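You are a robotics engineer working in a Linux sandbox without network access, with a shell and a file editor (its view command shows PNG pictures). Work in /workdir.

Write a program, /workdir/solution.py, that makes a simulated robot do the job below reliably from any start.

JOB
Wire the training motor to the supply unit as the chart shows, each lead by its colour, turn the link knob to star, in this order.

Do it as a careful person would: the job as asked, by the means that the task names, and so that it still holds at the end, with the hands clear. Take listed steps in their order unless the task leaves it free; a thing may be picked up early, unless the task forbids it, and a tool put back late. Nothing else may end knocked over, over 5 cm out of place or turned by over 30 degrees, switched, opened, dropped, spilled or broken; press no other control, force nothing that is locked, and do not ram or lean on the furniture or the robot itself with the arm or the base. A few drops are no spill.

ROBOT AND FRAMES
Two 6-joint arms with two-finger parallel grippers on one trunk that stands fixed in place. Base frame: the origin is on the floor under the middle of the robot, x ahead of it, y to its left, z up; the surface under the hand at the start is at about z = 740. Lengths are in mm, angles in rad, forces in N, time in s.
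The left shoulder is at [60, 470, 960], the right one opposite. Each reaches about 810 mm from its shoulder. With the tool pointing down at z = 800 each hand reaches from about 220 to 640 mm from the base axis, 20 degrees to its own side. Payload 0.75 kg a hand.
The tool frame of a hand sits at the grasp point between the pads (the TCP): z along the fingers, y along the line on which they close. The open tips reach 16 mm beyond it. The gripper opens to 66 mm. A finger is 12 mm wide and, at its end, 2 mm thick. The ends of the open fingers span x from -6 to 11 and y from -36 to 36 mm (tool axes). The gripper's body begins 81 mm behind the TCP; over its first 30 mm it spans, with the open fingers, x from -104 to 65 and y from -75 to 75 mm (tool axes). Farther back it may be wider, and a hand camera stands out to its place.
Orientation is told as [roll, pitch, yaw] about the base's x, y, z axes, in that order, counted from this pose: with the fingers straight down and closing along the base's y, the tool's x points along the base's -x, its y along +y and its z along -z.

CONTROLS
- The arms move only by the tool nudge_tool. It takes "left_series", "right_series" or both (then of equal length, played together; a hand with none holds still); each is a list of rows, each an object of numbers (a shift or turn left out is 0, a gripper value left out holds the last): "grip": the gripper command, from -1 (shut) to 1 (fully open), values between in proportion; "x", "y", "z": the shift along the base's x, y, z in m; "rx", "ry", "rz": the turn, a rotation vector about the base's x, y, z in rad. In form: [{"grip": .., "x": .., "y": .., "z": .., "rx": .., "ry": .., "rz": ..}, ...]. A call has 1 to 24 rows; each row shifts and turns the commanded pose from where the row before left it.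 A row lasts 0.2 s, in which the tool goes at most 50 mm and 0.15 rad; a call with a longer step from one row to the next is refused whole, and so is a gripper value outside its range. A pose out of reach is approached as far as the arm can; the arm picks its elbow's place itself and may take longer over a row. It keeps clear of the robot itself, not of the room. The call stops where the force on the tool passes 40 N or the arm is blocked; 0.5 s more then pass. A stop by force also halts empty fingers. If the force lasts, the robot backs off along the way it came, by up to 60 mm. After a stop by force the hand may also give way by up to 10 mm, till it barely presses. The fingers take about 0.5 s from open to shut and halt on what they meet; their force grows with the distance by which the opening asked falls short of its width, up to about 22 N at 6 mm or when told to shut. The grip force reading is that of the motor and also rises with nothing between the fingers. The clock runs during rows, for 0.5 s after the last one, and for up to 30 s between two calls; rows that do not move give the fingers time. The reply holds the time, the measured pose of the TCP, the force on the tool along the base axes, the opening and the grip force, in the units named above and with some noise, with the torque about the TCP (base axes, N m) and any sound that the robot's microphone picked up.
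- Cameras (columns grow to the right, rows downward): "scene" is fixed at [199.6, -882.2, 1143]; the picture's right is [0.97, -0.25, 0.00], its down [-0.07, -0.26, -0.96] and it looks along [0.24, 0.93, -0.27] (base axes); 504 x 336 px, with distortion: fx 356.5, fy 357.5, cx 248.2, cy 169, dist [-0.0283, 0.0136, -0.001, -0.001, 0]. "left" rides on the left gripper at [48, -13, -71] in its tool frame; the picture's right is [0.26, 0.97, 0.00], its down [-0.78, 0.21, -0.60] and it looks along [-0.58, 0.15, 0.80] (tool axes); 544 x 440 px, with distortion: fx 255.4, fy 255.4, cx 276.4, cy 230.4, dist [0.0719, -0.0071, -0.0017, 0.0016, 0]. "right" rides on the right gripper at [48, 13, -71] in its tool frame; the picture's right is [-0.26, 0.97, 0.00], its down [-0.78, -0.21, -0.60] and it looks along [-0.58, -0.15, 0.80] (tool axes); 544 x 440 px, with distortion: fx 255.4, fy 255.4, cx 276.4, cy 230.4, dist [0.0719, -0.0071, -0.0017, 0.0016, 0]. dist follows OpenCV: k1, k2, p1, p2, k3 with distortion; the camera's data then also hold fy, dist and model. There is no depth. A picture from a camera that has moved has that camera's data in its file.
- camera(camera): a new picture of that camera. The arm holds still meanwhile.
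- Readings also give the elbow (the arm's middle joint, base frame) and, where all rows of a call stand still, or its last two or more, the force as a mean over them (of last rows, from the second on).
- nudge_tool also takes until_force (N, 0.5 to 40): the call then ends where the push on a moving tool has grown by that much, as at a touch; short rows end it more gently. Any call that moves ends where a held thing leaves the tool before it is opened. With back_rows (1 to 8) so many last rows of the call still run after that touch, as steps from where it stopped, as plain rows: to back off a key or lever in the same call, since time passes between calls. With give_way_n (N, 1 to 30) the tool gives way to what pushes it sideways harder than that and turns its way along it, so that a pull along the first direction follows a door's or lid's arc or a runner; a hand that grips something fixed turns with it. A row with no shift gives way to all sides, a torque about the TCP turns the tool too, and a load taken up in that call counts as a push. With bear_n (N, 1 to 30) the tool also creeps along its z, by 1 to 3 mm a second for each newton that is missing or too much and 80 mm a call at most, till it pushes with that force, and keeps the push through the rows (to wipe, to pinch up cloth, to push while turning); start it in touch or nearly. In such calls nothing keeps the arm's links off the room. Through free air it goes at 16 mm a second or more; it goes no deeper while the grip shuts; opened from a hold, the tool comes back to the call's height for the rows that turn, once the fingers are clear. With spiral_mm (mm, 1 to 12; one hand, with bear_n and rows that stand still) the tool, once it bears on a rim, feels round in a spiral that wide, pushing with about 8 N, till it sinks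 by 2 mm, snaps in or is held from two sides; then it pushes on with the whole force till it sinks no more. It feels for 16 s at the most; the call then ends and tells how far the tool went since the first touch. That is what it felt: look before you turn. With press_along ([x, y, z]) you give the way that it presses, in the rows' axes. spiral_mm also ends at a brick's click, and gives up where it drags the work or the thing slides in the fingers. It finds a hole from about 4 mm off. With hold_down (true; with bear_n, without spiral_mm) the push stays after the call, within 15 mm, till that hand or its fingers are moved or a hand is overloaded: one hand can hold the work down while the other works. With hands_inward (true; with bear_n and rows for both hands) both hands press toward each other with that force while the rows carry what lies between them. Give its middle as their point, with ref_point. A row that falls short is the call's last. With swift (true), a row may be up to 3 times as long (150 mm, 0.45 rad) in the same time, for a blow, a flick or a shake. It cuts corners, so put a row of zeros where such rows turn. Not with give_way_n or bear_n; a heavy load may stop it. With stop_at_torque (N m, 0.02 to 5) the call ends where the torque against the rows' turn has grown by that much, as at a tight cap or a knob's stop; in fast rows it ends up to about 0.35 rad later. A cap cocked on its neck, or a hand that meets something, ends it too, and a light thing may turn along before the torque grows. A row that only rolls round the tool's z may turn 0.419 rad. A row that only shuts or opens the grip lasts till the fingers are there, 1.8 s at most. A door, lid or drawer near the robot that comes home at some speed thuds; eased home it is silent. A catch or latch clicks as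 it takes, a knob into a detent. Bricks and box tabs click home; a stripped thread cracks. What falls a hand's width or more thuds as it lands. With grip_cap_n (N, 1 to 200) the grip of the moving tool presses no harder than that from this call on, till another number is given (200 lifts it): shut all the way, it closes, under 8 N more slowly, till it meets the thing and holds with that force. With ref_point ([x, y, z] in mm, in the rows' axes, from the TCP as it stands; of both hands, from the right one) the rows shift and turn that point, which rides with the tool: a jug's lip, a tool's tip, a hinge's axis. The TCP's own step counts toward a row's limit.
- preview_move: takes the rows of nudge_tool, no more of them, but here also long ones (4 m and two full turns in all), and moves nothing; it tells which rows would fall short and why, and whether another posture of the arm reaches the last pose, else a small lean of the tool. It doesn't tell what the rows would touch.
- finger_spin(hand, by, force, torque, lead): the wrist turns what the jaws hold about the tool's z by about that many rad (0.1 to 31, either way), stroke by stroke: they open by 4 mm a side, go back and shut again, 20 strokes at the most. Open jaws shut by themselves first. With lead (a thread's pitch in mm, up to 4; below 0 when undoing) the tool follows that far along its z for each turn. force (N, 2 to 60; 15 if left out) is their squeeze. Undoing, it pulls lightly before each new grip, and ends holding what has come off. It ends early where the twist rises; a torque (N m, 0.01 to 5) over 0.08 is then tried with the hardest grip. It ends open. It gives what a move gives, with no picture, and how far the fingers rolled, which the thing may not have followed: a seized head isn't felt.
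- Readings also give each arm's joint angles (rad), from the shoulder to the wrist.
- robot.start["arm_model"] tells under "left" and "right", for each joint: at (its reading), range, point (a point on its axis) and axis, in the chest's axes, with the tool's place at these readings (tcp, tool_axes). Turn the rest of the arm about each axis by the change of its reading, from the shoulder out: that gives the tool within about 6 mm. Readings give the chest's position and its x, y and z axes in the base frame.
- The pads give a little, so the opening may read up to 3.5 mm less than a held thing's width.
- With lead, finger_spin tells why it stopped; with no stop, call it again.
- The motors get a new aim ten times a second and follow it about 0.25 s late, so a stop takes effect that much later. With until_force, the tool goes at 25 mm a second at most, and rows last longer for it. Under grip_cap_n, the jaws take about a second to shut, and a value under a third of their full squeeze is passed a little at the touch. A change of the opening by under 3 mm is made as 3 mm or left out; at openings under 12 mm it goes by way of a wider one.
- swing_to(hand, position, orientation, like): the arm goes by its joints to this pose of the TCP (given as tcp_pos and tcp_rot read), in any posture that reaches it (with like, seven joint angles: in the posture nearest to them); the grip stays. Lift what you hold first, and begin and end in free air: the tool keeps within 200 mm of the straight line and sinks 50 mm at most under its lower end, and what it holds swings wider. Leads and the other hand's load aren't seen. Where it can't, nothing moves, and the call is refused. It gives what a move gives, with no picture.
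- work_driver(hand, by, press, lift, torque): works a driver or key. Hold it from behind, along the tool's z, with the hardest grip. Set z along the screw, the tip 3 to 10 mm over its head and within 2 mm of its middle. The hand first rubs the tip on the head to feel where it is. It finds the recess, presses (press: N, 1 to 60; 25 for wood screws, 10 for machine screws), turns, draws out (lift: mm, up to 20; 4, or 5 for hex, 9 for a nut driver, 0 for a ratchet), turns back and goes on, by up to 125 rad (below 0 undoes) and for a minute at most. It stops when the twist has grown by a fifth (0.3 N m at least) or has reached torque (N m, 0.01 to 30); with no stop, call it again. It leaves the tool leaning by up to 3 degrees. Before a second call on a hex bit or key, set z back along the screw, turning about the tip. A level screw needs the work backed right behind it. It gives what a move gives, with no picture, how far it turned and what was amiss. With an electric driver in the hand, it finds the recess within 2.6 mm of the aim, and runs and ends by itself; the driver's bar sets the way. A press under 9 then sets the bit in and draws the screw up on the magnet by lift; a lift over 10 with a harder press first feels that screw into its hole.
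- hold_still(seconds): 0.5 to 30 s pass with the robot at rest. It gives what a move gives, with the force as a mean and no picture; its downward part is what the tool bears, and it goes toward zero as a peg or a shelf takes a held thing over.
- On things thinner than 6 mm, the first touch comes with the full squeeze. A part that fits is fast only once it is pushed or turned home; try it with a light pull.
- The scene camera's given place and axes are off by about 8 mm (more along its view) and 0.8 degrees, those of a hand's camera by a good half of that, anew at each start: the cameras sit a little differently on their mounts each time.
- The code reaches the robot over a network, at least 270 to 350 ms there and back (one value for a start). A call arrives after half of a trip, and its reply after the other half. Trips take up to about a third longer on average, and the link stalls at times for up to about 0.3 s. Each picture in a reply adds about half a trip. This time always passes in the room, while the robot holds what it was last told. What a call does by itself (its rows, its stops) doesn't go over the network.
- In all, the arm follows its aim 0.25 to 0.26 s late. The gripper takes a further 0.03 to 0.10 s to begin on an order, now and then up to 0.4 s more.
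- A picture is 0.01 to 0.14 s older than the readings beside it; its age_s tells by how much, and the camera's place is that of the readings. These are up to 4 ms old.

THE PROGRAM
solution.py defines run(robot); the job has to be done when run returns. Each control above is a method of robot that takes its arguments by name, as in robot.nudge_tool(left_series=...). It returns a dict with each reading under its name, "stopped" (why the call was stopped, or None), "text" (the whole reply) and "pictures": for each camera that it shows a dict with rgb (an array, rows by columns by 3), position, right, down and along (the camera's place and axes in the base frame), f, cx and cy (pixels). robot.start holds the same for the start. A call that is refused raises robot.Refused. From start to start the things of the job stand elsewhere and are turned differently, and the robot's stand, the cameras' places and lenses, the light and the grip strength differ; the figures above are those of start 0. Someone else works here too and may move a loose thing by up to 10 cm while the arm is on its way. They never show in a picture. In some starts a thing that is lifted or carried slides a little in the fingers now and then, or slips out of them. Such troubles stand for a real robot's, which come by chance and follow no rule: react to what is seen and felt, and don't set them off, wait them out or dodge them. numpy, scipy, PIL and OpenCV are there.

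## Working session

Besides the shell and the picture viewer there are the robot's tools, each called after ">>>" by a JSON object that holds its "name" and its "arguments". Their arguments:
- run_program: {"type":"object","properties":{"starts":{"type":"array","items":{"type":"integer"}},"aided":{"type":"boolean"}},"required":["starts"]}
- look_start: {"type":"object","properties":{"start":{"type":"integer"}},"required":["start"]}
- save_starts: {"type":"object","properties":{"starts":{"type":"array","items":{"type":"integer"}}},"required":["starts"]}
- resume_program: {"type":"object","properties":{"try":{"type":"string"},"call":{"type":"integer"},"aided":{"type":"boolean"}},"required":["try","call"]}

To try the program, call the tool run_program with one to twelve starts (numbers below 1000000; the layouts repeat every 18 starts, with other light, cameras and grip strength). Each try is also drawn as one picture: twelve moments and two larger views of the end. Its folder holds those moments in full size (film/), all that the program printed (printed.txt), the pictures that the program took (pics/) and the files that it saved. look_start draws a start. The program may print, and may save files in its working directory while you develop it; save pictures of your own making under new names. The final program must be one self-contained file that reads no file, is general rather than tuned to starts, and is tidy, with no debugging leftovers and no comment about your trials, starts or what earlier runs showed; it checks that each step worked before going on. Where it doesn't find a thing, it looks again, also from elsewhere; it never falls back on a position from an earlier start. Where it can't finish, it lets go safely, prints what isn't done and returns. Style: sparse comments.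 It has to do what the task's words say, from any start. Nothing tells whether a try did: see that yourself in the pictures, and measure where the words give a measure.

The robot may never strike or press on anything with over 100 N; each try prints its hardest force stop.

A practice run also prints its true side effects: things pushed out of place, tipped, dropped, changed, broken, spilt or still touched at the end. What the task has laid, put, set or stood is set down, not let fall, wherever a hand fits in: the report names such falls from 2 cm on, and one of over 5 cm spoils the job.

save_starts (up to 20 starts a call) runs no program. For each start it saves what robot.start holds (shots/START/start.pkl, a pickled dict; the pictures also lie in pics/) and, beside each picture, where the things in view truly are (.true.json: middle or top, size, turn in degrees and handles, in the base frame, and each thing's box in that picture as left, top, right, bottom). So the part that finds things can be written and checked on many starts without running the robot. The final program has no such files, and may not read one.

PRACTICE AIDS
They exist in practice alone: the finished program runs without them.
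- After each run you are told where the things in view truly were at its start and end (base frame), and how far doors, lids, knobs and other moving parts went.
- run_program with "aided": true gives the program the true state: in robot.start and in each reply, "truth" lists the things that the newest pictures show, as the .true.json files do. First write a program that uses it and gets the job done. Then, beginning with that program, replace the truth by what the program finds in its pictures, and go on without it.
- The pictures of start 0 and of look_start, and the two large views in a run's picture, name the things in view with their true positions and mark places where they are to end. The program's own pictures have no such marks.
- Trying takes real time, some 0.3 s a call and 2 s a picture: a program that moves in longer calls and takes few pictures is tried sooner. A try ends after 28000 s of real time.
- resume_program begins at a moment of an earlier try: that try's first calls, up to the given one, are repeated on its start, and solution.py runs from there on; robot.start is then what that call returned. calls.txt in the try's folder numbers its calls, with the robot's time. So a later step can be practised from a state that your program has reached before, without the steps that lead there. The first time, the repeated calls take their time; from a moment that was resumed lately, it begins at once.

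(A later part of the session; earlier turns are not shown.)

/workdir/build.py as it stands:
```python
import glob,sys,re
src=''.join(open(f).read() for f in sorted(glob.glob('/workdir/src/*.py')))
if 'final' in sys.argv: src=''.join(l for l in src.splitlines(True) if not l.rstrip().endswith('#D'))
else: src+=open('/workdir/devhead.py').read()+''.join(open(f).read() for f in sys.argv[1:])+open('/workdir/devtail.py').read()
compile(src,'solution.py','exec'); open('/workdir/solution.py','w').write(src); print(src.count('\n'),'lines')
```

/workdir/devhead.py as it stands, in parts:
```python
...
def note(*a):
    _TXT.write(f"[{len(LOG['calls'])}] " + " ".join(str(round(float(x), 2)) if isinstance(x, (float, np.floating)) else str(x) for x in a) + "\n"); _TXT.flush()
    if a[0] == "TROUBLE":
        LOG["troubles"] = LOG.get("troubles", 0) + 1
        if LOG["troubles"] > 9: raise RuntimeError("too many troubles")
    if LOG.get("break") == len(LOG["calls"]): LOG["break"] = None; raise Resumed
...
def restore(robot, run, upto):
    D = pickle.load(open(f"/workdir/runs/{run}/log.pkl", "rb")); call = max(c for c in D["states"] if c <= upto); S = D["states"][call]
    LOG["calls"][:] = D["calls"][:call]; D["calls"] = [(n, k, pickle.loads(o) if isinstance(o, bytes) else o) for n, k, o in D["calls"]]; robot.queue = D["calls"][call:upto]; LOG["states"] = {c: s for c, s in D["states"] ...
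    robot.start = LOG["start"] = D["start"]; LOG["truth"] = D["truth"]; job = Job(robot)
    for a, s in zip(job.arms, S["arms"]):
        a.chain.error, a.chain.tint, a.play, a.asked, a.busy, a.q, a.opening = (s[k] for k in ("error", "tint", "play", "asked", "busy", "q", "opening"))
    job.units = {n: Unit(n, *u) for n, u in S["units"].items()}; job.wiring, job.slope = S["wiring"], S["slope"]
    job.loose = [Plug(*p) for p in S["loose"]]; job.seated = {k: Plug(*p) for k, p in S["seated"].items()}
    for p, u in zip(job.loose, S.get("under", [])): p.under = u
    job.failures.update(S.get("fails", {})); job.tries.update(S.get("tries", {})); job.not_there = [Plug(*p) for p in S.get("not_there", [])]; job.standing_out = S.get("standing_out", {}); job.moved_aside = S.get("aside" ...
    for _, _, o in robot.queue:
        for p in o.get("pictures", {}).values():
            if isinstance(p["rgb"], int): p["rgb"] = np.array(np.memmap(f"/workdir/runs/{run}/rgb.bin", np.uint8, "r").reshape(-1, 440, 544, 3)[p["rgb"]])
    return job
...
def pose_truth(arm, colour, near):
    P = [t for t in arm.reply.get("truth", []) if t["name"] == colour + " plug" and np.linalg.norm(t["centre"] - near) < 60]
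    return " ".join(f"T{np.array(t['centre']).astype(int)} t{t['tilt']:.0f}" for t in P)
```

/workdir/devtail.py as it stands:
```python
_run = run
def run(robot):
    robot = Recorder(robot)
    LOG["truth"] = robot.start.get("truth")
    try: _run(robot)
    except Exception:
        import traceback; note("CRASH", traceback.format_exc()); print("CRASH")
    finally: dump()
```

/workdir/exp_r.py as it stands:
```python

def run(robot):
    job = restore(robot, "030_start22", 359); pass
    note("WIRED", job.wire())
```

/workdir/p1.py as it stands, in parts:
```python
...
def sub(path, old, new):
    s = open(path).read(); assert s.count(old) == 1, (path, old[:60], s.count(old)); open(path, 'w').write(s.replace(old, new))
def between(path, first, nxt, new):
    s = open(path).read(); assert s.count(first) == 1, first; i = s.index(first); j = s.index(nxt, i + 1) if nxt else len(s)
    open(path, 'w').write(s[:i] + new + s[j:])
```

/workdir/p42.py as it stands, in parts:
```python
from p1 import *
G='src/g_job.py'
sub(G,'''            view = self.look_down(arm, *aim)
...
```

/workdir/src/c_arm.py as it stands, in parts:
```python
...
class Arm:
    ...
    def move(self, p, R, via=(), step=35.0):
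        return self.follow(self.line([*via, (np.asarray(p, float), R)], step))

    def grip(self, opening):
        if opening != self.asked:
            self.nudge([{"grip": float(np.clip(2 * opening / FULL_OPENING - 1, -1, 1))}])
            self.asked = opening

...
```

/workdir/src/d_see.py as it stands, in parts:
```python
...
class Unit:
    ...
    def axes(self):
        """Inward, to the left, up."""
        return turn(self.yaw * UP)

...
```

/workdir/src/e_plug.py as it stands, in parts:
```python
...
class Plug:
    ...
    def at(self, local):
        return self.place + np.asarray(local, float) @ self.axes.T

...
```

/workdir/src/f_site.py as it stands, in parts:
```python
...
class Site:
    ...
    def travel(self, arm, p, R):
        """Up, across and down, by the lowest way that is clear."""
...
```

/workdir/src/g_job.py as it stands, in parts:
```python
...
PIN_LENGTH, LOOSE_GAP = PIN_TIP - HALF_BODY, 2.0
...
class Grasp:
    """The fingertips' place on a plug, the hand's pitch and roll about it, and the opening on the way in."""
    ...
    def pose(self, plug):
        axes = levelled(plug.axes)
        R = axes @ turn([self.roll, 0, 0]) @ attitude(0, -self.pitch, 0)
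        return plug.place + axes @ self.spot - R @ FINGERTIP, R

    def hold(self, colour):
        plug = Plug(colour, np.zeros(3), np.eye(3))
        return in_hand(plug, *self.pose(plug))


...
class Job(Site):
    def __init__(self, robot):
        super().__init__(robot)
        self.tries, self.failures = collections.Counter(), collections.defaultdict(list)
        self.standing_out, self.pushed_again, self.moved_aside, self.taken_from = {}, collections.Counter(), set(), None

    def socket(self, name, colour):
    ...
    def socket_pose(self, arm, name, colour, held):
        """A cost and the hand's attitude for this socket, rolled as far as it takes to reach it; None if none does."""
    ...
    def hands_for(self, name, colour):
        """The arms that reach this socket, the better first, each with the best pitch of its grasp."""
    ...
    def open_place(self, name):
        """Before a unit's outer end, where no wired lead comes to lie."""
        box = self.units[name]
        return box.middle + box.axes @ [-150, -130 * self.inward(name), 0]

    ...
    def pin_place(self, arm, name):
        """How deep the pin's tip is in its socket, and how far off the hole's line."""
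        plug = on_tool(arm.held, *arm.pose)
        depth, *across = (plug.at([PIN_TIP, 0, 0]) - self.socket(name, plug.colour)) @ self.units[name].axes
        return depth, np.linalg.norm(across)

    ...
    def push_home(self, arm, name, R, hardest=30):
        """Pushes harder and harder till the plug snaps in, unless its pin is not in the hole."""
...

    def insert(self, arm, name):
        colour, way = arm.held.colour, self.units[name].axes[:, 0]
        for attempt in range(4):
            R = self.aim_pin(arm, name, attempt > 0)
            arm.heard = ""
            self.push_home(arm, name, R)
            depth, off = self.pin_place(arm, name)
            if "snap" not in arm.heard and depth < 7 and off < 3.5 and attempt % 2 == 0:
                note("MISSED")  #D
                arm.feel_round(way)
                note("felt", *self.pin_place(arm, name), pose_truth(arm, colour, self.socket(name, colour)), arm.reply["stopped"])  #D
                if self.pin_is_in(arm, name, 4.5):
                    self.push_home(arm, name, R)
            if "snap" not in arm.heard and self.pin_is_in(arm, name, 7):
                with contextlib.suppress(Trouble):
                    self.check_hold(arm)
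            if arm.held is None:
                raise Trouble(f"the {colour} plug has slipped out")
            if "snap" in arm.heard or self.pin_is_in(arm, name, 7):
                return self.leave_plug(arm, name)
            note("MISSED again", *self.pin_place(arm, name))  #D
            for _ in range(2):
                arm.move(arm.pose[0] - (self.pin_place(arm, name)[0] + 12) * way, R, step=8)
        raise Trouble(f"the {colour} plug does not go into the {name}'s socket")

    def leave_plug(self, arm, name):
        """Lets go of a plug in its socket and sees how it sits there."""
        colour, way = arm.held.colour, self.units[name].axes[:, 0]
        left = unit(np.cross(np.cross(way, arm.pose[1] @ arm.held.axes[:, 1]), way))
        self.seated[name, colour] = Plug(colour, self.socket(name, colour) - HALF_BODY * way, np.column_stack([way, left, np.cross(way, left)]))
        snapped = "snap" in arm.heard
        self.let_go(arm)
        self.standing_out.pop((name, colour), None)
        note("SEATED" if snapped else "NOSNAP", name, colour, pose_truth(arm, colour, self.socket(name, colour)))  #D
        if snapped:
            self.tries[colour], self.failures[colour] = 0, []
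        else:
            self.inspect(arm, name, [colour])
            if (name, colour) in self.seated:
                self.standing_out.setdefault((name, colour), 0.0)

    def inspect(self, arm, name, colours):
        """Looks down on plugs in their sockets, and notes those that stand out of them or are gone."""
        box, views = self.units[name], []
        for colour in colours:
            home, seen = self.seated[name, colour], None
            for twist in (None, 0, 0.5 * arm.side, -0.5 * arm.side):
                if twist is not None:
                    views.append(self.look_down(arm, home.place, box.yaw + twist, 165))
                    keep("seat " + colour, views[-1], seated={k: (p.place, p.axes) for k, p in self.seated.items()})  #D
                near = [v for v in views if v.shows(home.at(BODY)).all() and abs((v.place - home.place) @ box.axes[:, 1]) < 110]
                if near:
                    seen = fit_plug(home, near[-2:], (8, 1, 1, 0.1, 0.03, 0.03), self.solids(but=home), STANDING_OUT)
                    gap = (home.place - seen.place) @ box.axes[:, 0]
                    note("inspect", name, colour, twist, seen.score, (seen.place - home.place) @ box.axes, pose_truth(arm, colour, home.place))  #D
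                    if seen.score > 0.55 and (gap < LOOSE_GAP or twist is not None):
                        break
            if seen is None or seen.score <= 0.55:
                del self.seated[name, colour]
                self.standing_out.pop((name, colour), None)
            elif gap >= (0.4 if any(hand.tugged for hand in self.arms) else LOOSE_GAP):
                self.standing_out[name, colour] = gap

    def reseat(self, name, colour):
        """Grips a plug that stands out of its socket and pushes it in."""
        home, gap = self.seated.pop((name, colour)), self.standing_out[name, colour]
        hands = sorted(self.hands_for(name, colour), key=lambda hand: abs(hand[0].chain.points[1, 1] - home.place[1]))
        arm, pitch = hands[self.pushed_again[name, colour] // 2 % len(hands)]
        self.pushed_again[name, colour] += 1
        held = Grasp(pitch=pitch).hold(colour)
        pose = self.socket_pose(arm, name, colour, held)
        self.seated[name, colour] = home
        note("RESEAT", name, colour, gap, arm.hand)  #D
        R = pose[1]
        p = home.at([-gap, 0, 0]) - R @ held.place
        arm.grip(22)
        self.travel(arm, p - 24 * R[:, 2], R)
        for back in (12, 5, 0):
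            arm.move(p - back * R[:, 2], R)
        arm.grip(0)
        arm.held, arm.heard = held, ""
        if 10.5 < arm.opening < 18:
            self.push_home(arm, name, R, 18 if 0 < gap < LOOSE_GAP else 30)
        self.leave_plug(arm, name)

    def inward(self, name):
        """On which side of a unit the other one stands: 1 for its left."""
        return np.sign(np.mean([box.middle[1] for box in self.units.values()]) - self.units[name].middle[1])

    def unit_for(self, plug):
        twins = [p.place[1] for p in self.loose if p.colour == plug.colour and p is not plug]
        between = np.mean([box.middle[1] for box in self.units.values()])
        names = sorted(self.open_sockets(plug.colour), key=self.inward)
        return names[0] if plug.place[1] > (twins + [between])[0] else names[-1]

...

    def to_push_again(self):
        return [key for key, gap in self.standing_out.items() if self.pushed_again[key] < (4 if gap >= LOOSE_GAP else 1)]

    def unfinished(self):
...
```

```bash
cd /workdir && python - <<'E'
from p1 import *
sub('src/g_job.py','''        self.standing_out, self.pushed_again, self.moved_aside, self.taken_from = {}, collections.Counter(), set(), None
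''','''        self.standing_out, self.pushed_again, self.snapped = {}, collections.Counter(), set()
        self.moved_aside, self.taken_from = set(), None
''')
sub('src/g_job.py','''    def insert(self, arm, name):
        colour, way = arm.held.colour, self.units[name].axes[:, 0]
        for attempt in range(4):''','''    def draw_back(self, arm, name, R):
        """Takes the pin out of its socket; returns whether it came."""
        for _ in range(3):
            depth = self.pin_place(arm, name)[0]
            if depth > -6:
                arm.move(arm.pose[0] - (depth + 12) * self.units[name].axes[:, 0], R, step=8)
        return self.pin_place(arm, name)[0] < 0

    def insert(self, arm, name):
        colour, way = arm.held.colour, self.units[name].axes[:, 0]
        self.snapped.discard((name, colour))
        for attempt in range(4):''')
sub('src/g_job.py','''            for _ in range(2):
                arm.move(arm.pose[0] - (self.pin_place(arm, name)[0] + 12) * way, R, step=8)
''','''            self.draw_back(arm, name, R)
''')
sub('src/g_job.py','''            self.tries[colour], self.failures[colour] = 0, []
        else:
            self.inspect(arm, name, [colour])
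            if (name, colour) in self.seated:
                self.standing_out.setdefault((name, colour), 0.0)
''','''            self.snapped.add((name, colour))
            self.tries[colour], self.failures[colour] = 0, []
        else:
            self.inspect(arm, name, [colour])
''')
between('src/g_job.py','    def reseat(self','    def inward(self','''    def reseat(self, name, colour):
        """Grips a plug that may not be home and pushes it in; if that does not do, it is taken out and put in anew."""
        key = name, colour
        home, gap = self.seated.pop(key), self.standing_out.get(key, 0.0)
        hands = sorted(self.hands_for(name, colour), key=lambda hand: abs(hand[0].chain.points[1, 1] - home.place[1]))
        arm, pitch = hands[self.pushed_again[key] // 2 % len(hands)]
        held = Grasp(pitch=pitch).hold(colour)
        R = self.socket_pose(arm, name, colour, held)[1]
        p = home.at([-gap, 0, 0]) - R @ held.place
        self.seated[key], self.taken_from = home, self.open_place(name)
        self.pushed_again[key] += 1
        note("RESEAT", name, colour, gap, arm.hand)  #D
        arm.grip(22)
        self.travel(arm, p - 24 * R[:, 2], R)
        for back in (12, 5, 0):
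            arm.move(p - back * R[:, 2], R)
        arm.grip(0)
        arm.held, arm.heard, doubtful = held, "", gap >= LOOSE_GAP or key not in self.snapped
        if 10.5 < arm.opening < 18:
            self.push_home(arm, name, R, 30 if doubtful else 18)
            if doubtful and "snap" not in arm.heard and self.draw_back(arm, name, R):
                note("PULLED OUT", pose_truth(arm, colour, home.place))  #D
                self.unseat(key)
                return self.insert(arm, name)
        self.leave_plug(arm, name)

    def unseat(self, key):
        del self.seated[key]
        self.standing_out.pop(key, None)

''')
sub('src/g_job.py','''                del self.seated[name, colour]
                self.standing_out.pop((name, colour), None)
            elif''','''                self.unseat((name, colour))
            elif''')
sub('src/g_job.py','''        return [key for key, gap in self.standing_out.items() if self.pushed_again[key] < (4 if gap >= LOOSE_GAP else 1)]
''','''        return [key for key in self.seated if self.pushed_again[key] < (4 if self.doubtful(key) else key in self.standing_out)]
''')
sub('src/g_job.py','''    def to_push_again(self):''','''    def doubtful(self, key):
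        return key not in self.snapped or self.standing_out.get(key, 0) >= LOOSE_GAP

    def to_push_again(self):''')
sub('src/g_job.py','''        arm.held, arm.heard, doubtful = held, "", gap >= LOOSE_GAP or key not in self.snapped
''','''        arm.held, arm.heard, doubtful = held, "", self.doubtful(key)
''')
sub('devhead.py','job.moved_aside = S.get("aside", set())','job.moved_aside = S.get("aside", set()); job.snapped = set(job.seated)')
E
python build.py && cat mkexp.py && python t52.py 038 2>&1 | tail -12
```

```text
2074 lines
import sys,os
run,call=sys.argv[1:3]; pre=sys.argv[3] if len(sys.argv)>3 else 'pass'
open('exp_r.py','w').write(f'''
def run(robot):
    job = restore(robot, "{run}", {call}); {pre}
    note("WIRED", job.wire())
''')
os.system('python build.py exp_r.py')
038_start109 [62] brownX1.18[ 630 -515] blackX1.02[ 586 -476] blueX1.03[533  98] | [258] brownX1.08[ 630 -513] blackX1.11[ 519 -477] | [297] brown 1.26 brownX1.23[ 630 -516] black 1.22 blackX1.30[ 405 -129] greyX1.08[ 270 -289] | [367] brownX1.15[ 630 -515] black 1.00 blackX1.11[ 478 -478]
038_start129 [62] brownX1.11[ 631 -515] | [221] brownX1.17[ 631 -516] blackX1.01[ 588 -475]
038_start131 [62] black 1.31 | [237] brownX1.21[ 562 -510]
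038_start132 [62] brownX1.00[ 633 -454] | [239] blackX1.16[ 597 -420]
038_start134 [62] blackX1.03[ 604 -469] | [219] blackX1.01[ 601 -469] greyX1.17[ 514 -434]
038_start148 [62] | [224] brownX1.09[ 570 -568] greyX1.12[ 646 -134] | [273] | [347] | [478] greenX1.03[ 294 -145]
038_start169 [62] grey 1.10 | [234] brownX1.01[ 476 -567]
038_start174 [62] brownX1.20[ 491 -454] | [232] brownX1.19[ 627 -344]
038_start178 [62] | [235] brownX1.07[ 580 -464]
038_start48 [62] brownX1.39[ 611 -455] grey 1.09 | [244] brownX1.30[ 611 -455]
```

```bash
cd /workdir && python mkexp.py 038_start48 429 'job.snapped.discard(("motor", "grey"))'
```

```text
2078 lines
```

>>> {"name": "resume_program", "arguments": {"try": "038_start48", "call": 429, "aided": true}}

```text
start 48: the program ran to its end; ended at 977 s after 126 calls; force stops 0; side effects: none; picture: runs/039_start48/film.png
truly, at the start (base frame, mm): brown lead middle [349.0, -14.0, 743.0]; brown plug middle [364.0, 247.0, 746.0], turned 126.0 degrees; brown plug middle [334.0, -276.0, 746.0], turned 126.0 degrees; black lead middle [489.0, 133.0, 743.0]; black plug middle [507.0, 394.0, 746.0], turned 43.0 degrees; black plug middle [471.0, -128.0, 746.0], turned 52.0 degrees; grey lead middle [291.0, 83.0, 743.0]; grey plug middle [292.0, 345.0, 746.0], turned 50.0 degrees; grey plug middle [291.0, -179.0, 746.0], turned 46.0 degrees; blue lead middle [434.0, 62.0, 743.0]; blue plug middle [488.0, 318.0, 746.0], turned 75.0 degrees; blue plug middle [380.0, -195.0, 746.0], turned 50.0 degrees; green lead middle [337.0, 62.0, 743.0]; green plug middle [351.0, 323.0, 746.0], turned 130.0 degrees; green plug middle [324.0, -200.0, 746.0], turned 109.0 degrees; link knob middle [582.0, -20.0,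 830.0], turned to -45.0 degrees (shut -45.0, open 45.0)
truly, at the end (base frame, mm): brown lead middle [414.0, 142.0, 764.0]; brown plug middle [522.0, 310.0, 788.0], turned -12.0 degrees; brown plug middle [522.0, -20.0, 788.0], turned -91.0 degrees; black lead middle [402.0, 128.0, 760.0]; black plug middle [522.0, 270.0, 788.0], turned 70.0 degrees; black plug middle [522.0, 20.0, 788.0], turned -89.0 degrees; grey lead middle [444.0, 87.0, 764.0]; grey plug middle [522.0, 230.0, 788.0], turned -19.0 degrees; grey plug middle [522.0, -60.0, 788.0], turned 38.0 degrees; blue lead middle [402.0, 43.0, 760.0]; blue plug middle [522.0, 190.0, 788.0], turned -31.0 degrees; blue plug middle [522.0, -100.0, 788.0], turned 45.0 degrees; green lead middle [384.0, 102.0, 763.0]; green plug middle [522.0, 150.0, 788.0], turned 49.0 degrees; green plug middle [522.0, 60.0, 788.0], turned -90.0 degrees; link knob middle [582.0, -20.0, 830.0], turned to -45.0 degrees (shut -45.0, open 45.0)
truly, parts that move: link knob turns from -45 (shut) to 45 (open) degrees: -45 at the start, -45 to -45 on the way, -45 at the end
Trying anew: the grey plug sits badly in the fingers.
Trying anew: the fingers do not get down beside the black plug.
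```

```bash
cd /workdir && grep -v -E "  in |ring|view" runs/039_start48/log.txt | cut -c1-190 | head -70
```

```text
[429] RESEAT motor grey 0.0 right
[436]   push 5 0 0 [0. 0.] [17.18  0.02  1.36] [-9.7 -3.6  0.5]  T[506 -61 801] t109
[437]   push 9 0 0 [0. 0.] [17.25 -0.14  1.51] [-14.7  -5.4  -0.3]  T[506 -62 801] t109
[438]   push 12 0 0 [ 0.41 -0.39] [17.29 -0.1   1.47] [-14.7  -3.1   2.2]  T[506 -62 801] t109
[439]   push 15 -0.7 0 [ 0.52 -0.48] [17.55  0.11  1.37] [-9.5  3.7  3.1]  T[506 -61 801] t108
[440]   push 18 -0.7 0 [ 0.04 -0.28] [17.76  0.53  1.08] [-11.9   5.5   2.2]  T[506 -61 801] t107
[441]   push 21 -0.7 0 [-1.26  0.55] [17.86  0.37  1.07] [-20.4   0.9   0.8]  T[506 -61 800] t107
[442]   push 22 -2.5 0 [-1.49  0.99] [21.08  0.22 -0.63] [-11.4  11.   -1.4]  T[506 -61 797] t100
[444] PULLED OUT T[474 -61 794] t101
[446] hold 12.1 0.37 [ 2.38  0.01 -0.2 ] -1.01 T[467 -55 800] e[ 22.5   3.  -11.1]
[446] TROUBLE the grey plug sits badly in the fingers
[448] put down [ 320.64 -100.37  748.79] 12.1
[450] TASK grey motor right 15.0 [ 320.64 -100.37  748.79] 
[453] FLIP grey [ 318.11 -105.89  745.33] 0.87
[453] FLIP grey [ 317.3  -103.07  746.42] 0.36
[453] grasp right 0.0 0.38 (True, array([-4. ,  0. , -2.8]), array([15.,  0.]), 26)
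[457] near [ 314.13 -104.16  749.36] 8.9 [ 0.51 -2.31] 0.61 0.66 T[ 309 -103  749] e[-2.6  1.   0.4]
[461]   down [-0.02 -0.05 -0.35] [1.6 1.2 3.4]
[462] shut 12.1 [-2.05 -0.   12.55] 14.95 T[ 308 -105  748] e[-1.8  2.2  1.4]
[466] hold 12.1 0.96 [ 1.48  0.23 -3.82] -4.96 T[487 -53 788] e[ 0.1  1.9 -1.1]
[471]   push 5 0 0 [0. 0.] [ 4.97 -0.07  0.9 ] [-1.3  3.   0.8]  T[510 -60 790] t86
[472]   push 9 0 0 [0. 0.] [ 6.43 -0.01  0.52] [-19.4 -11.5  -0.1]  T[511 -60 790] t85
[473]   push 12 0 0 [-0.12  0.95] [ 6.62 -0.15  0.57] [-17.7  -7.9  -0.4]  T[511 -60 790] t85
[474]   push 15 -0.7 0 [0.16 1.28] [ 9.1  -0.03  1.36] [-12.4   3.   -1.7]  T[514 -60 790] t85
[475]   push 18 -0.7 0 [ 0.02 -0.52] [9.53 0.01 1.2 ] [-20.7  -3.9   0.5]  T[514 -60 790] t85
[476]   push 21 -0.7 0 [-0.14 -1.01] [ 9.52 -0.13  1.22] [-22.1  -1.9   0.3]  T[514 -60 790] t85
[477]   push 22 -2.5 0 [ 0.14 -1.32] [12.23 -0.26  0.88] [-14.9   7.5  -0.3]  T[517 -60 789] t87
[478]   push 22 1.5 0 [ 0.63 -0.61] [12.69  0.08 -0.67] [-29.8 -11.   -3.8]  T[517 -60 789] t86
[479]   push 22 -1.5 0 [0.01 3.6 ] [18.19 -0.33 -0.53] [-8.3 15.2 -2.3] snap T[522 -60 788] t89
[482] SEATED motor grey T[522 -60 788] t89
[482] TASK black motor right 15.0 [ 407.37 -101.41  746.98] 
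[487] grasp right 0.0 3.51 (True, array([-4. ,  0. , -1.2]), array([ 15., -14.]), 26)
[490] near [ 378.16 -133.78  747.02] 6.69 [-0.29  2.65] 0.83 0.72 T[ 375 -144  746] e[-1.1  3.5  1. ]
[495]   down [-0.83 -0.03  2.4 ] [-8.3 -7.2  5.3]
[496] TROUBLE the fingers do not get down beside the black plug
[496] TASK blue motor right 15.0 [ 378.26 -209.7   748.12] 
[499] grasp right 0.0 0.46 (True, array([-4. ,  0. , -2.8]), array([15.,  0.]), 26)
[502] near [ 379.63 -210.42  744.9 ] 4.54 [ 1.03 -2.58] 1.0 1.0 T[ 380 -220  746] e[-2.3  1.8 -1. ]
[506]   down [-0.64  0.63 -0.35] [1.8 3.8 6.7]
[507] shut 12.1 [-3.25  0.   13.97] 15.02 T[ 378 -220  747] e[-1.1  2.  -2. ]
[510] hold 12.1 1.0 [ 1.1  -0.29  2.53] 0.92 T[487 -93 789] e[ 0.1  1.5 -0.1]
[515]   push 5 0 0 [0. 0.] [ 3.87 -0.23  0.61] [-4.4 -0.5  0.7]  T[ 509 -100  788] t89
[516]   push 9 0 0 [0. 0.] [ 6.72 -0.19  0.59] [-11.3  -2.2  -0.2]  T[ 512 -100  788] t89
[517]   push 12 0 0 [-0.08  0.05] [11.2  -0.71  0.98] [-16.6  -7.5  -2.2]  T[ 516 -100  788] t89
[518]   push 15 -0.7 0 [ 1.22 -0.91] [12.37 -0.77  0.9 ] [-20.9  -8.   -0.1]  T[ 517 -100  788] t89
[519]   push 18 -0.7 0 [ 2.03 -1.19] [17.08 -0.52  1.28] [-21.2  -6.6  -3.4] snap T[ 522 -100  788] t89
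[522] SEATED motor blue T[ 522 -100  788] t90
[522] TASK black motor right 15.0 [ 377.93 -134.64  745.46] 
[525] FLIP black [ 375.18 -134.7   747.11] 0.12
[525] grasp right 0.0 2.88 (True, array([-4. ,  0. , -2.8]), array([15.,  0.]), 26)
[528] near [ 366.64 -142.42  745.6 ] 5.24 [-1.06 -3.82] 0.84 0.78 T[ 370 -152  746] e[-2.3  1.7 -0.5]
[532]   down [ 2.83 -1.24 -1.19] [-2.8 -2.8  2.7]
[533] shut 12.1 [ 0.08  0.   12.57] 15.46 T[ 368 -152  747] e[-1.4  1.5 -1.5]
[536] hold 12.1 0.92 [1.15 0.45 2.99] 1.48 T[488  25 790] e[-0.8  1.8  0.6]
[541]   push 5 0 0 [0. 0.] [ 3.25 -0.02  0.34] [-1.6  4.  -0.8]  T[508  20 788] t91
[542]   push 9 0 0 [0. 0.] [ 5.48 -0.24 -0.14] [-14.8  -7.   -1.1]  T[510  20 788] t91
[543]   push 12 0 0 [0.58 1.2 ] [10.45 -0.73  1.23] [-13.5  -3.5  -3.5]  T[516  20 788] t89
[544]   push 15 -0.7 0 [ 2.14 -1.61] [11.6  -0.79  1.43] [-19.6  -8.4  -1.3]  T[517  20 788] t89
[545]   push 18 -0.7 0 [ 3.08 -3.52] [12.34 -0.81  1.43] [-20.   -5.8   1.3]  T[517  20 788] t89
[546]   push 21 -0.7 0 [ 3.6  -4.48] [16.96 -0.82  1.27] [-21.6  -7.4   1.1] snap T[522  20 788] t90
[549] SEATED motor black T[522  20 788] t90
[552] inspect motor brown 0 0.96 [ 0.42 -0.68 -0.17] T[522 -20 788] t90
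[552] inspect motor grey None 0.97 [ 0.25 -0.42 -0.26] T[522 -60 788] t90
[552] inspect motor black None 0.93 [ 1.1  -0.25 -0.6 ] T[522  20 788] t90
[552] inspect motor blue None 0.96 [ 0.34 -0.57  0.06] T[ 522 -100  788] t90
[552] inspect motor green None 0.98 [ 0.41 -0.48 -0.33] T[522  60 788] t90
[555] inspect supply grey 0 0.99 [ 0.54 -0.21 -0.06] T[522 230 788] t90
[555] inspect supply blue None 0.98 [ 0.79 -0.29 -0.05] T[522 190 788] t90
[555] inspect supply black None 0.76 [ 1.06  0.16 -0.16] T[522 270 788] t90
[555] inspect supply green None 1.0 [ 0.73 -0.02  0.01] T[522 150 788] t90
```

```bash
cd /workdir && python build.py
```

```text
2074 lines
```

>>> {"name": "run_program", "arguments": {"starts": [1000,1001,1002,1003,1004,1005,1006,1007,1008,1009], "aided": false}}

```text
start 1000: the program ran to its end; ended at 756 s after 431 calls; force stops 0; side effects: none; picture: runs/040_start1000/film.png
truly, at the start (base frame, mm): brown lead middle [414.0, 50.0, 743.0]; brown plug middle [384.0, 308.0, 752.0], turned 28.0 degrees; brown plug middle [432.0, -211.0, 746.0], turned 164.0 degrees; black lead middle [477.0, 43.0, 743.0]; black plug middle [489.0, 305.0, 746.0], turned 44.0 degrees; black plug middle [465.0, -219.0, 746.0], turned 56.0 degrees; grey lead middle [385.0, 206.0, 743.0]; grey plug middle [408.0, 465.0, 746.0], turned 9.0 degrees; grey plug middle [351.0, -51.0, 746.0], turned 2.0 degrees; blue lead middle [426.0, 139.0, 744.0]; blue plug middle [382.0, 394.0, 747.0], turned -84.0 degrees; blue plug middle [434.0, -115.0, 746.0], turned -9.0 degrees; green lead middle [336.0, 16.0, 743.0]; green plug middle [352.0, 276.0, 746.0], turned 166.0 degrees; green plug middle [305.0, -242.0, 746.0], turned -165.0 degrees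; link knob middle [582.0, -20.0, 830.0], turned to -45.0 degrees (shut -45.0, open 45.0)
truly, at the end (base frame, mm): brown lead middle [412.0, 138.0, 762.0]; brown plug middle [522.0, 310.0, 788.0], turned -53.0 degrees; brown plug middle [522.0, -20.0, 788.0], turned -90.0 degrees; black lead middle [408.0, 115.0, 759.0]; black plug middle [522.0, 270.0, 788.0], turned -88.0 degrees; black plug middle [522.0, 20.0, 788.0], turned -90.0 degrees; grey lead middle [403.0, 90.0, 763.0]; grey plug middle [522.0, 230.0, 788.0], turned -68.0 degrees; grey plug middle [522.0, -60.0, 788.0], turned -91.0 degrees; blue lead middle [413.0, 72.0, 762.0]; blue plug middle [522.0, 190.0, 788.0], turned -24.0 degrees; blue plug middle [522.0, -100.0, 788.0], turned -30.0 degrees; green lead middle [383.0, 101.0, 763.0]; green plug middle [522.0, 150.0, 788.0], turned -18.0 degrees; green plug middle [522.0, 60.0, 788.0], turned -90.0 degrees; link knob middle [582.0, -20.0, 830.0], turned to 45.0 degrees (shut -45.0, open 45.0)
truly, parts that move: link knob turns from -45 (shut) to 45 (open) degrees: -45 at the start, -45 to 45 on the way, 45 at the end
Trying anew: the fingers do not get down beside the black plug.
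Done: the motor is wired and the knob is at star.

start 1001: the program ran to its end; ended at 702 s after 412 calls; force stops 0; side effects: none; picture: runs/040_start1001/film.png
truly, at the start (base frame, mm): brown lead middle [384.0, 174.0, 743.0]; brown plug middle [395.0, 436.0, 746.0], turned -97.0 degrees; brown plug middle [372.0, -87.0, 746.0], turned -135.0 degrees; black lead middle [489.0, 114.0, 743.0]; black plug middle [504.0, 375.0, 746.0], turned 43.0 degrees; black plug middle [474.0, -148.0, 746.0], turned 52.0 degrees; grey lead middle [282.0, 12.0, 743.0]; grey plug middle [282.0, 274.0, 746.0], turned 52.0 degrees; grey plug middle [282.0, -250.0, 746.0], turned 53.0 degrees; blue lead middle [360.0, 81.0, 744.0]; blue plug middle [415.0, 336.0, 746.0], turned 65.0 degrees; blue plug middle [293.0, -171.0, 746.0], turned 154.0 degrees; green lead middle [349.0, 103.0, 743.0]; green plug middle [344.0, 363.0, 746.0], turned 101.0 degrees; green plug middle [367.0, -159.0, 746.0], turned 123.0 degrees; link knob middle [582.0, -20.0, 830.0], turned to -45.0 degrees (shut -45.0, open 45.0)
truly, at the end (base frame, mm): brown lead middle [411.0, 147.0, 764.0]; brown plug middle [522.0, 310.0, 788.0], turned -63.0 degrees; black lead middle [397.0, 138.0, 759.0]; black plug middle [522.0, 270.0, 788.0], turned -42.0 degrees; black plug middle [522.0, 20.0, 788.0], turned -90.0 degrees; grey lead middle [400.0, 84.0, 766.0]; grey plug middle [522.0, 230.0, 788.0], turned -84.0 degrees; blue lead middle [401.0, 48.0, 764.0]; blue plug middle [522.0, 190.0, 788.0], turned -70.0 degrees; blue plug middle [522.0, -100.0, 788.0], turned -85.0 degrees; green lead middle [384.0, 101.0, 761.0]; green plug middle [522.0, 150.0, 788.0],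 turned -47.0 degrees; green plug middle [522.0, 60.0, 788.0], turned -90.0 degrees; relay middle [360.0, -435.0, 758.0], turned -78.0 degrees; fuse middle [330.0, -515.0, 765.0], turned -78.0 degrees; new coil middle [380.0, 655.0, 755.0], turned -90.0 degrees
truly, parts that move: link knob turns from -45 (shut) to 45 (open) degrees: -45 at the start, -45 to 45 on the way, 45 at the end
Done: the motor is wired and the knob is at star.

start 1002: the program ran to its end; ended at 682 s after 382 calls; force stops 0; side effects: none; picture: runs/040_start1002/film.png
truly, at the start (base frame, mm): brown lead middle [349.0, -14.0, 743.0]; brown plug middle [364.0, 247.0, 746.0], turned 126.0 degrees; brown plug middle [334.0, -276.0, 746.0], turned 126.0 degrees; black lead middle [489.0, 134.0, 743.0]; black plug middle [507.0, 395.0, 746.0], turned 43.0 degrees; black plug middle [471.0, -128.0, 746.0], turned 52.0 degrees; grey lead middle [291.0, 83.0, 743.0]; grey plug middle [292.0, 345.0, 746.0], turned 50.0 degrees; grey plug middle [291.0, -179.0, 746.0], turned 46.0 degrees; blue lead middle [434.0, 62.0, 743.0]; blue plug middle [488.0, 318.0, 746.0], turned 75.0 degrees; blue plug middle [381.0, -194.0, 746.0], turned 50.0 degrees; green lead middle [337.0, 62.0, 743.0]; green plug middle [351.0, 323.0, 746.0], turned 130.0 degrees; green plug middle [324.0, -200.0, 746.0], turned 109.0 degrees; link knob middle [582.0, -20.0, 830.0], turned to -45.0 degrees (shut -45.0, open 45.0)
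truly, at the end (base frame, mm): brown lead middle [410.0, 146.0, 768.0]; brown plug middle [522.0, 310.0, 788.0], turned -75.0 degrees; brown plug middle [522.0, -20.0, 788.0], turned -89.0 degrees; black lead middle [396.0, 140.0, 760.0]; black plug middle [522.0, 270.0, 788.0], turned -65.0 degrees; black plug middle [522.0, 20.0, 788.0], turned -90.0 degrees; grey lead middle [400.0, 83.0, 765.0]; grey plug middle [522.0, 230.0, 788.0], turned 67.0 degrees; grey plug middle [522.0, -60.0, 788.0], turned -89.0 degrees; blue lead middle [402.0, 51.0, 762.0]; blue plug middle [522.0, 190.0, 788.0], turned 50.0 degrees; blue plug middle [522.0, -100.0, 788.0], turned -96.0 degrees; green lead middle [384.0, 104.0, 764.0]; green plug middle [522.0, 150.0, 788.0], turned 36.0 degrees; green plug middle [522.0, 60.0, 788.0], turned -90.0 degrees; relay middle [360.0, -435.0, 758.0], turned -78.0 degrees
truly, parts that move: link knob turns from -45 (shut) to 45 (open) degrees: -45 at the start, -45 to 45 on the way, 45 at the end
Done: the motor is wired and the knob is at star.

start 1003: the program ran to its end; ended at 964 s after 538 calls; force stops 0; side effects: none; picture: runs/040_start1003/film.png
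truly, at the start (base frame, mm): brown lead middle [498.0, 3.0, 743.0]; brown plug middle [517.0, 264.0, 746.0], turned 119.0 degrees; brown plug middle [479.0, -258.0, 746.0], turned 129.0 degrees; black lead middle [459.0, -167.0, 743.0]; black plug middle [458.0, 93.0, 746.0], turned -34.0 degrees; black plug middle [464.0, -428.0, 746.0], turned -46.0 degrees; grey lead middle [368.0, -1.0, 743.0]; grey plug middle [419.0, 256.0, 746.0], turned 39.0 degrees; grey plug middle [317.0, -257.0, 746.0], turned 35.0 degrees; blue lead middle [424.0, -74.0, 743.0]; blue plug middle [440.0, 188.0, 746.0], turned 81.0 degrees; blue plug middle [408.0, -335.0, 746.0], turned 59.0 degrees; green lead middle [469.0, -80.0, 743.0]; green plug middle [500.0, 178.0, 746.0], turned 167.0 degrees; green plug middle [442.0, -340.0, 746.0], turned 25.0 degrees; link knob middle [582.0, -220.0, 830.0], turned to -45.0 degrees (shut -45.0, open 45.0)
truly, at the end (base frame, mm): brown lead middle [412.0, -53.0, 761.0]; brown plug middle [522.0, 110.0, 788.0], turned 17.0 degrees; brown plug middle [522.0, -220.0, 788.0], turned -89.0 degrees; black lead middle [402.0, -83.0, 762.0]; black plug middle [522.0, 70.0, 788.0], turned -84.0 degrees; black plug middle [522.0, -180.0, 788.0], turned -106.0 degrees; grey lead middle [400.0, -109.0, 764.0]; grey plug middle [522.0, 30.0, 788.0], turned -87.0 degrees; grey plug middle [522.0, -260.0, 788.0], turned -118.0 degrees; blue lead middle [409.0, -135.0, 761.0]; blue plug middle [522.0, -10.0, 788.0], turned -90.0 degrees; blue plug middle [522.0, -300.0, 788.0], turned -128.0 degrees; green lead middle [384.0, -106.0, 762.0]; green plug middle [522.0, -50.0, 788.0], turned -89.0 degrees; green plug middle [522.0, -140.0, 788.0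], turned 177.0 degrees; link knob middle [582.0, -220.0, 830.0], turned to 45.0 degrees (shut -45.0, open 45.0)
truly, parts that move: link knob turns from -45 (shut) to 45 (open) degrees: -45 at the start, -45 to 45 on the way, 45 at the end
Trying anew: the fingers did not close on the black plug.
Trying anew: the fingers did not close on the black plug.
Trying anew: the grey plug sits badly in the fingers.
Done: the motor is wired and the knob is at star.

start 1004: the program ran to its end; ended at 756 s after 417 calls; force stops 1, the hardest at 40 N; side effects: none; picture: runs/040_start1004/film.png
truly, at the start (base frame, mm): brown lead middle [488.0, -33.0, 743.0]; brown plug middle [499.0, 227.0, 746.0], turned 159.0 degrees; brown plug middle [513.0, -291.0, 746.0], turned 46.0 degrees; black lead middle [477.0, -109.0, 744.0]; black plug middle [490.0, 152.0, 746.0], turned -88.0 degrees; black plug middle [489.0, -369.0, 746.0], turned -178.0 degrees; grey lead middle [332.0, -186.0, 743.0]; grey plug middle [306.0, 74.0, 746.0], turned 9.0 degrees; grey plug middle [352.0, -445.0, 746.0], turned -170.0 degrees; blue lead middle [354.0, -129.0, 743.0]; blue plug middle [407.0, 127.0, 746.0], turned 84.0 degrees; blue plug middle [272.0, -376.0, 747.0], turned -118.0 degrees; green lead middle [320.0, -220.0, 744.0]; green plug middle [355.0, 37.0, 746.0], turned 30.0 degrees; green plug middle [281.0, -477.0, 746.0], turned 179.0 degrees; link knob middle [582.0, -220.0, 830.0], turned to -45.0 degrees (shut -45.0, open 45.0)
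truly, at the end (base frame, mm): brown lead middle [413.0, -55.0, 762.0]; brown plug middle [522.0, 110.0, 788.0], turned 12.0 degrees; brown plug middle [522.0, -220.0, 788.0], turned 58.0 degrees; black lead middle [397.0, -59.0, 759.0]; black plug middle [522.0, 70.0, 788.0], turned -89.0 degrees; black plug middle [522.0, -180.0, 788.0], turned 97.0 degrees; grey lead middle [403.0, -126.0, 763.0]; grey plug middle [522.0, 30.0, 788.0], turned -89.0 degrees; grey plug middle [522.0, -260.0, 788.0], turned 3.0 degrees; blue lead middle [401.0, -145.0, 765.0]; blue plug middle [522.0, -10.0, 788.0], turned -89.0 degrees; blue plug middle [522.0, -300.0, 788.0], turned -36.0 degrees; green lead middle [383.0, -102.0, 762.0]; green plug middle [522.0, -50.0, 788.0], turned -90.0 degrees; green plug middle [522.0, -140.0, 788.0], turned 141.0 degrees; link knob middle [582.0, -220.0, 830.0], turned to 45.0 degrees (shut -45.0, open 45.0)
truly, parts that move: link knob turns from -45 (shut) to 45 (open) degrees: -45 at the start, -45 to 45 on the way, 45 at the end
Trying anew: the green plug cannot go in as it is held.
Done: the motor is wired and the knob is at star.

start 1005: the program ran to its end; ended at 736 s after 406 calls; force stops 0; side effects: none; picture: runs/040_start1005/film.png
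truly, at the start (base frame, mm): brown lead middle [455.0, 86.0, 743.0]; brown plug middle [420.0, 345.0, 746.0], turned 130.0 degrees; brown plug middle [490.0, -174.0, 746.0], turned 141.0 degrees; black lead middle [515.0, -6.0, 743.0]; black plug middle [507.0, 255.0, 746.0], turned 48.0 degrees; black plug middle [523.0, -269.0, 746.0], turned 57.0 degrees; grey lead middle [397.0, -80.0, 743.0]; grey plug middle [406.0, 181.0, 746.0], turned 12.0 degrees; grey plug middle [388.0, -337.0, 746.0], turned -44.0 degrees; blue lead middle [434.0, 3.0, 743.0]; blue plug middle [404.0, 261.0, 746.0], turned 116.0 degrees; blue plug middle [449.0, -258.0, 746.0], turned 81.0 degrees; green lead middle [377.0, -124.0, 743.0]; green plug middle [348.0, 135.0, 746.0], turned -165.0 degrees; green plug middle [431.0, -378.0, 746.0], turned 47.0 degrees; link knob middle [582.0, -120.0, 830.0], turned to -45.0 degrees (shut -45.0, open 45.0)
truly, at the end (base frame, mm): brown lead middle [413.0, 45.0, 761.0]; brown plug middle [522.0, 210.0, 788.0], turned 66.0 degrees; brown plug middle [522.0, -120.0, 788.0], turned 88.0 degrees; black lead middle [395.0, 48.0, 760.0]; black plug middle [522.0, 170.0, 788.0], turned -69.0 degrees; black plug middle [522.0, -80.0, 788.0], turned -152.0 degrees; grey lead middle [400.0, -17.0, 765.0]; grey plug middle [522.0, 130.0, 788.0], turned 4.0 degrees; grey plug middle [522.0, -160.0, 788.0], turned 66.0 degrees; blue lead middle [402.0, -55.0, 761.0]; blue plug middle [522.0, 90.0, 788.0], turned -2.0 degrees; blue plug middle [522.0, -200.0, 788.0], turned -145.0 degrees; green lead middle [384.0, -9.0, 762.0]; green plug middle [522.0, 50.0, 788.0], turned -88.0 degrees; green plug middle [522.0, -40.0, 788.0], turned -91.0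 degrees; link knob middle [582.0, -120.0, 830.0], turned to 45.0 degrees (shut -45.0, open 45.0)
truly, parts that move: link knob turns from -45 (shut) to 45 (open) degrees: -45 at the start, -45 to 45 on the way, 45 at the end
Done: the motor is wired and the knob is at star.

start 1006: the program ran to its end; ended at 671 s after 393 calls; force stops 0; side effects: none; picture: runs/040_start1006/film.png
truly, at the start (base frame, mm): brown lead middle [345.0, -102.0, 743.0]; brown plug middle [313.0, 158.0, 746.0], turned 111.0 degrees; brown plug middle [375.0, -362.0, 746.0], turned 128.0 degrees; black lead middle [412.0, -60.0, 743.0]; black plug middle [409.0, 201.0, 747.0], turned -89.0 degrees; black plug middle [414.0, -323.0, 746.0], turned 59.0 degrees; grey lead middle [263.0, -87.0, 743.0]; grey plug middle [243.0, 175.0, 746.0], turned 54.0 degrees; grey plug middle [283.0, -348.0, 746.0], turned 50.0 degrees; blue lead middle [417.0, 92.0, 743.0]; blue plug middle [466.0, -155.0, 746.0], turned -41.0 degrees; green lead middle [346.0, 5.0, 743.0]; green plug middle [316.0, 266.0, 746.0], turned 118.0 degrees; green plug middle [376.0, -255.0, 746.0], turned 118.0 degrees; link knob middle [532.0, -120.0, 830.0], turned to -45.0 degrees (shut -45.0, open 45.0)
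truly, at the end (base frame, mm): brown lead middle [362.0, 43.0, 762.0]; brown plug middle [472.0, 210.0, 788.0], turned -55.0 degrees; brown plug middle [472.0, -120.0, 788.0], turned -89.0 degrees; black lead middle [366.0, 7.0, 762.0]; black plug middle [472.0, 170.0, 788.0], turned 68.0 degrees; black plug middle [472.0, -80.0, 788.0], turned -121.0 degrees; grey lead middle [350.0, -16.0, 768.0]; grey plug middle [472.0, 130.0, 788.0], turned 79.0 degrees; grey plug middle [472.0, -160.0, 788.0], turned -54.0 degrees; blue lead middle [370.0, -24.0, 763.0]; blue plug middle [472.0, 90.0, 788.0], turned 112.0 degrees; blue plug middle [472.0, -200.0, 788.0], turned -90.0 degrees; green lead middle [336.0, -11.0, 762.0]; green plug middle [472.0, 50.0, 788.0], turned -83.0 degrees; green plug middle [472.0, -40.0, 788.0], turned -67.0 degrees; link knob middle [532.0, -120.0, 830.0], turned to 45.0 degrees (shut -45.0, open 45.0)
truly, parts that move: link knob turns from -45 (shut) to 45 (open) degrees: -45 at the start, -45 to 45 on the way, 45 at the end
Done: the motor is wired and the knob is at star.

start 1007: the program ran to its end; ended at 658 s after 376 calls; force stops 0; side effects: none; picture: runs/040_start1007/film.png
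truly, at the start (base frame, mm): brown lead middle [331.0, -24.0, 743.0]; brown plug middle [340.0, 236.0, 746.0], turned 19.0 degrees; brown plug middle [330.0, -286.0, 746.0], turned 116.0 degrees; black lead middle [373.0, -218.0, 743.0]; black plug middle [430.0, 36.0, 746.0], turned 8.0 degrees; black plug middle [315.0, -471.0, 746.0], turned -55.0 degrees; grey lead middle [262.0, -168.0, 743.0]; grey plug middle [255.0, 95.0, 746.0], turned 52.0 degrees; grey plug middle [270.0, -429.0, 746.0], turned 48.0 degrees; blue lead middle [350.0, -93.0, 744.0]; blue plug middle [359.0, 168.0, 746.0], turned 133.0 degrees; blue plug middle [388.0, -345.0, 747.0], turned -66.0 degrees; green lead middle [310.0, -132.0, 743.0]; green plug middle [309.0, 129.0, 746.0], turned 120.0 degrees; green plug middle [312.0, -395.0, 746.0], turned 138.0 degrees; link knob middle [532.0, -220.0, 830.0], turned to -45.0 degrees (shut -45.0, open 45.0)
truly, at the end (base frame, mm): brown lead middle [360.0, -54.0, 767.0]; brown plug middle [472.0, 110.0, 788.0], turned -37.0 degrees; brown plug middle [472.0, -220.0, 788.0], turned 66.0 degrees; black lead middle [346.0, -63.0, 760.0]; black plug middle [472.0, 70.0, 788.0], turned -87.0 degrees; black plug middle [472.0, -180.0, 788.0], turned -145.0 degrees; grey lead middle [349.0, -116.0, 769.0]; grey plug middle [472.0, 30.0, 788.0], turned -90.0 degrees; grey plug middle [472.0, -260.0, 788.0], turned 64.0 degrees; blue lead middle [353.0, -147.0, 761.0]; blue plug middle [472.0, -10.0, 788.0], turned -89.0 degrees; blue plug middle [472.0, -300.0, 788.0], turned 27.0 degrees; green lead middle [334.0, -97.0, 762.0]; green plug middle [472.0, -50.0, 788.0], turned -90.0 degrees; green plug middle [472.0, -140.0, 788.0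], turned -154.0 degrees; link knob middle [532.0, -220.0, 830.0], turned to 45.0 degrees (shut -45.0, open 45.0)
truly, parts that move: link knob turns from -45 (shut) to 45 (open) degrees: -45 at the start, -45 to 45 on the way, 45 at the end
Done: the motor is wired and the knob is at star.

start 1008: the program ran to its end; ended at 680 s after 396 calls; force stops 0; side effects: none; picture: runs/040_start1008/film.png
truly, at the start (base frame, mm): brown lead middle [382.0, -70.0, 743.0]; brown plug middle [404.0, 182.0, 746.0], turned -11.0 degrees; brown plug middle [390.0, -327.0, 746.0], turned 40.0 degrees; black lead middle [463.0, 18.0, 743.0]; black plug middle [465.0, 279.0, 746.0], turned 46.0 degrees; black plug middle [461.0, -245.0, 746.0], turned 55.0 degrees; grey lead middle [294.0, -33.0, 743.0]; grey plug middle [294.0, 230.0, 746.0], turned 50.0 degrees; grey plug middle [294.0, -294.0, 746.0], turned 46.0 degrees; blue lead middle [422.0, 34.0, 743.0]; blue plug middle [414.0, 296.0, 746.0], turned 80.0 degrees; blue plug middle [433.0, -227.0, 746.0], turned 91.0 degrees; green lead middle [404.0, -78.0, 744.0]; green plug middle [441.0, 179.0, 746.0], turned 155.0 degrees; green plug middle [354.0, -334.0, 746.0], turned -29.0 degrees; link knob middle [582.0, -120.0, 830.0], turned to -45.0 degrees (shut -45.0, open 45.0)
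truly, at the end (base frame, mm): brown lead middle [411.0, 40.0, 764.0]; brown plug middle [522.0, 210.0, 788.0], turned 71.0 degrees; brown plug middle [522.0, -120.0, 788.0], turned -174.0 degrees; black lead middle [399.0, 43.0, 758.0]; black plug middle [522.0, 170.0, 788.0], turned -5.0 degrees; black plug middle [522.0, -80.0, 788.0], turned -116.0 degrees; grey lead middle [399.0, -15.0, 768.0]; grey plug middle [522.0, 130.0, 788.0], turned 52.0 degrees; grey plug middle [522.0, -160.0, 788.0], turned 11.0 degrees; blue lead middle [409.0, -41.0, 763.0]; blue plug middle [522.0, 90.0, 788.0], turned 67.0 degrees; blue plug middle [522.0, -200.0, 788.0], turned 37.0 degrees; green lead middle [385.0, -6.0, 762.0]; green plug middle [522.0, 50.0, 788.0], turned -88.0 degrees; green plug middle [522.0, -40.0, 788.0], turned -93.0 degrees; relay middle [360.0, -535.0, 758.0], turned -78.0 degrees
truly, parts that move: link knob turns from -45 (shut) to 45 (open) degrees: -45 at the start, -45 to 45 on the way, 45 at the end
Done: the motor is wired and the knob is at star.

start 1009: the program ran to its end; ended at 925 s after 533 calls; force stops 0; side effects: none; picture: runs/040_start1009/film.png
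truly, at the start (base frame, mm): brown lead middle [374.0, -125.0, 743.0]; brown plug middle [394.0, 136.0, 746.0], turned 27.0 degrees; brown plug middle [358.0, -387.0, 746.0], turned 156.0 degrees; black lead middle [493.0, -144.0, 745.0]; black plug middle [511.0, 116.0, 746.0], turned -91.0 degrees; black plug middle [478.0, -406.0, 746.0], turned 51.0 degrees; grey lead middle [372.0, 39.0, 744.0]; grey plug middle [391.0, 298.0, 746.0], turned 8.0 degrees; grey plug middle [381.0, -221.0, 747.0], turned -87.0 degrees; blue lead middle [489.0, -3.0, 743.0]; blue plug middle [521.0, 250.0, 746.0], turned 95.0 degrees; blue plug middle [431.0, -249.0, 746.0], turned 169.0 degrees; green lead middle [470.0, 47.0, 743.0]; green plug middle [441.0, 307.0, 746.0], turned 108.0 degrees; green plug middle [511.0, -212.0, 746.0], turned 63.0 degrees; link knob middle [582.0, -170.0, 830.0], turned to -45.0 degrees (shut -45.0, open 45.0)
truly, at the end (base frame, mm): brown lead middle [442.0, -26.0, 773.0]; brown plug middle [522.0, 160.0, 788.0], turned -73.0 degrees; brown plug middle [522.0, -170.0, 788.0], turned 129.0 degrees; black lead middle [466.0, 36.0, 756.0]; black plug middle [522.0, 120.0, 788.0], turned -94.0 degrees; black plug middle [522.0, -130.0, 788.0], turned -168.0 degrees; grey lead middle [428.0, -29.0, 769.0]; grey plug middle [522.0, 80.0, 788.0], turned -80.0 degrees; grey plug middle [522.0, -209.0, 788.0], turned -93.0 degrees; blue lead middle [461.0, -95.0, 757.0]; blue plug middle [522.0, 40.0, 788.0], turned -89.0 degrees; green lead middle [388.0, -43.0, 762.0]; green plug middle [522.0, 0.0, 788.0], turned -90.0 degrees; green plug middle [522.0, -90.0, 788.0], turned -81.0 degrees; link knob middle [582.0, -170.0, 830.0], turned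 to 45.0 degrees (shut -45.0, open 45.0); relay middle [360.0, -585.0, 758.0], turned -78.0 degrees
truly, parts that move: link knob turns from -45 (shut) to 45 (open) degrees: -45 at the start, -45 to 45 on the way, 45 at the end
Trying anew: the blue plug sits badly in the fingers.
Done: the motor is wired and the knob is at star.
```

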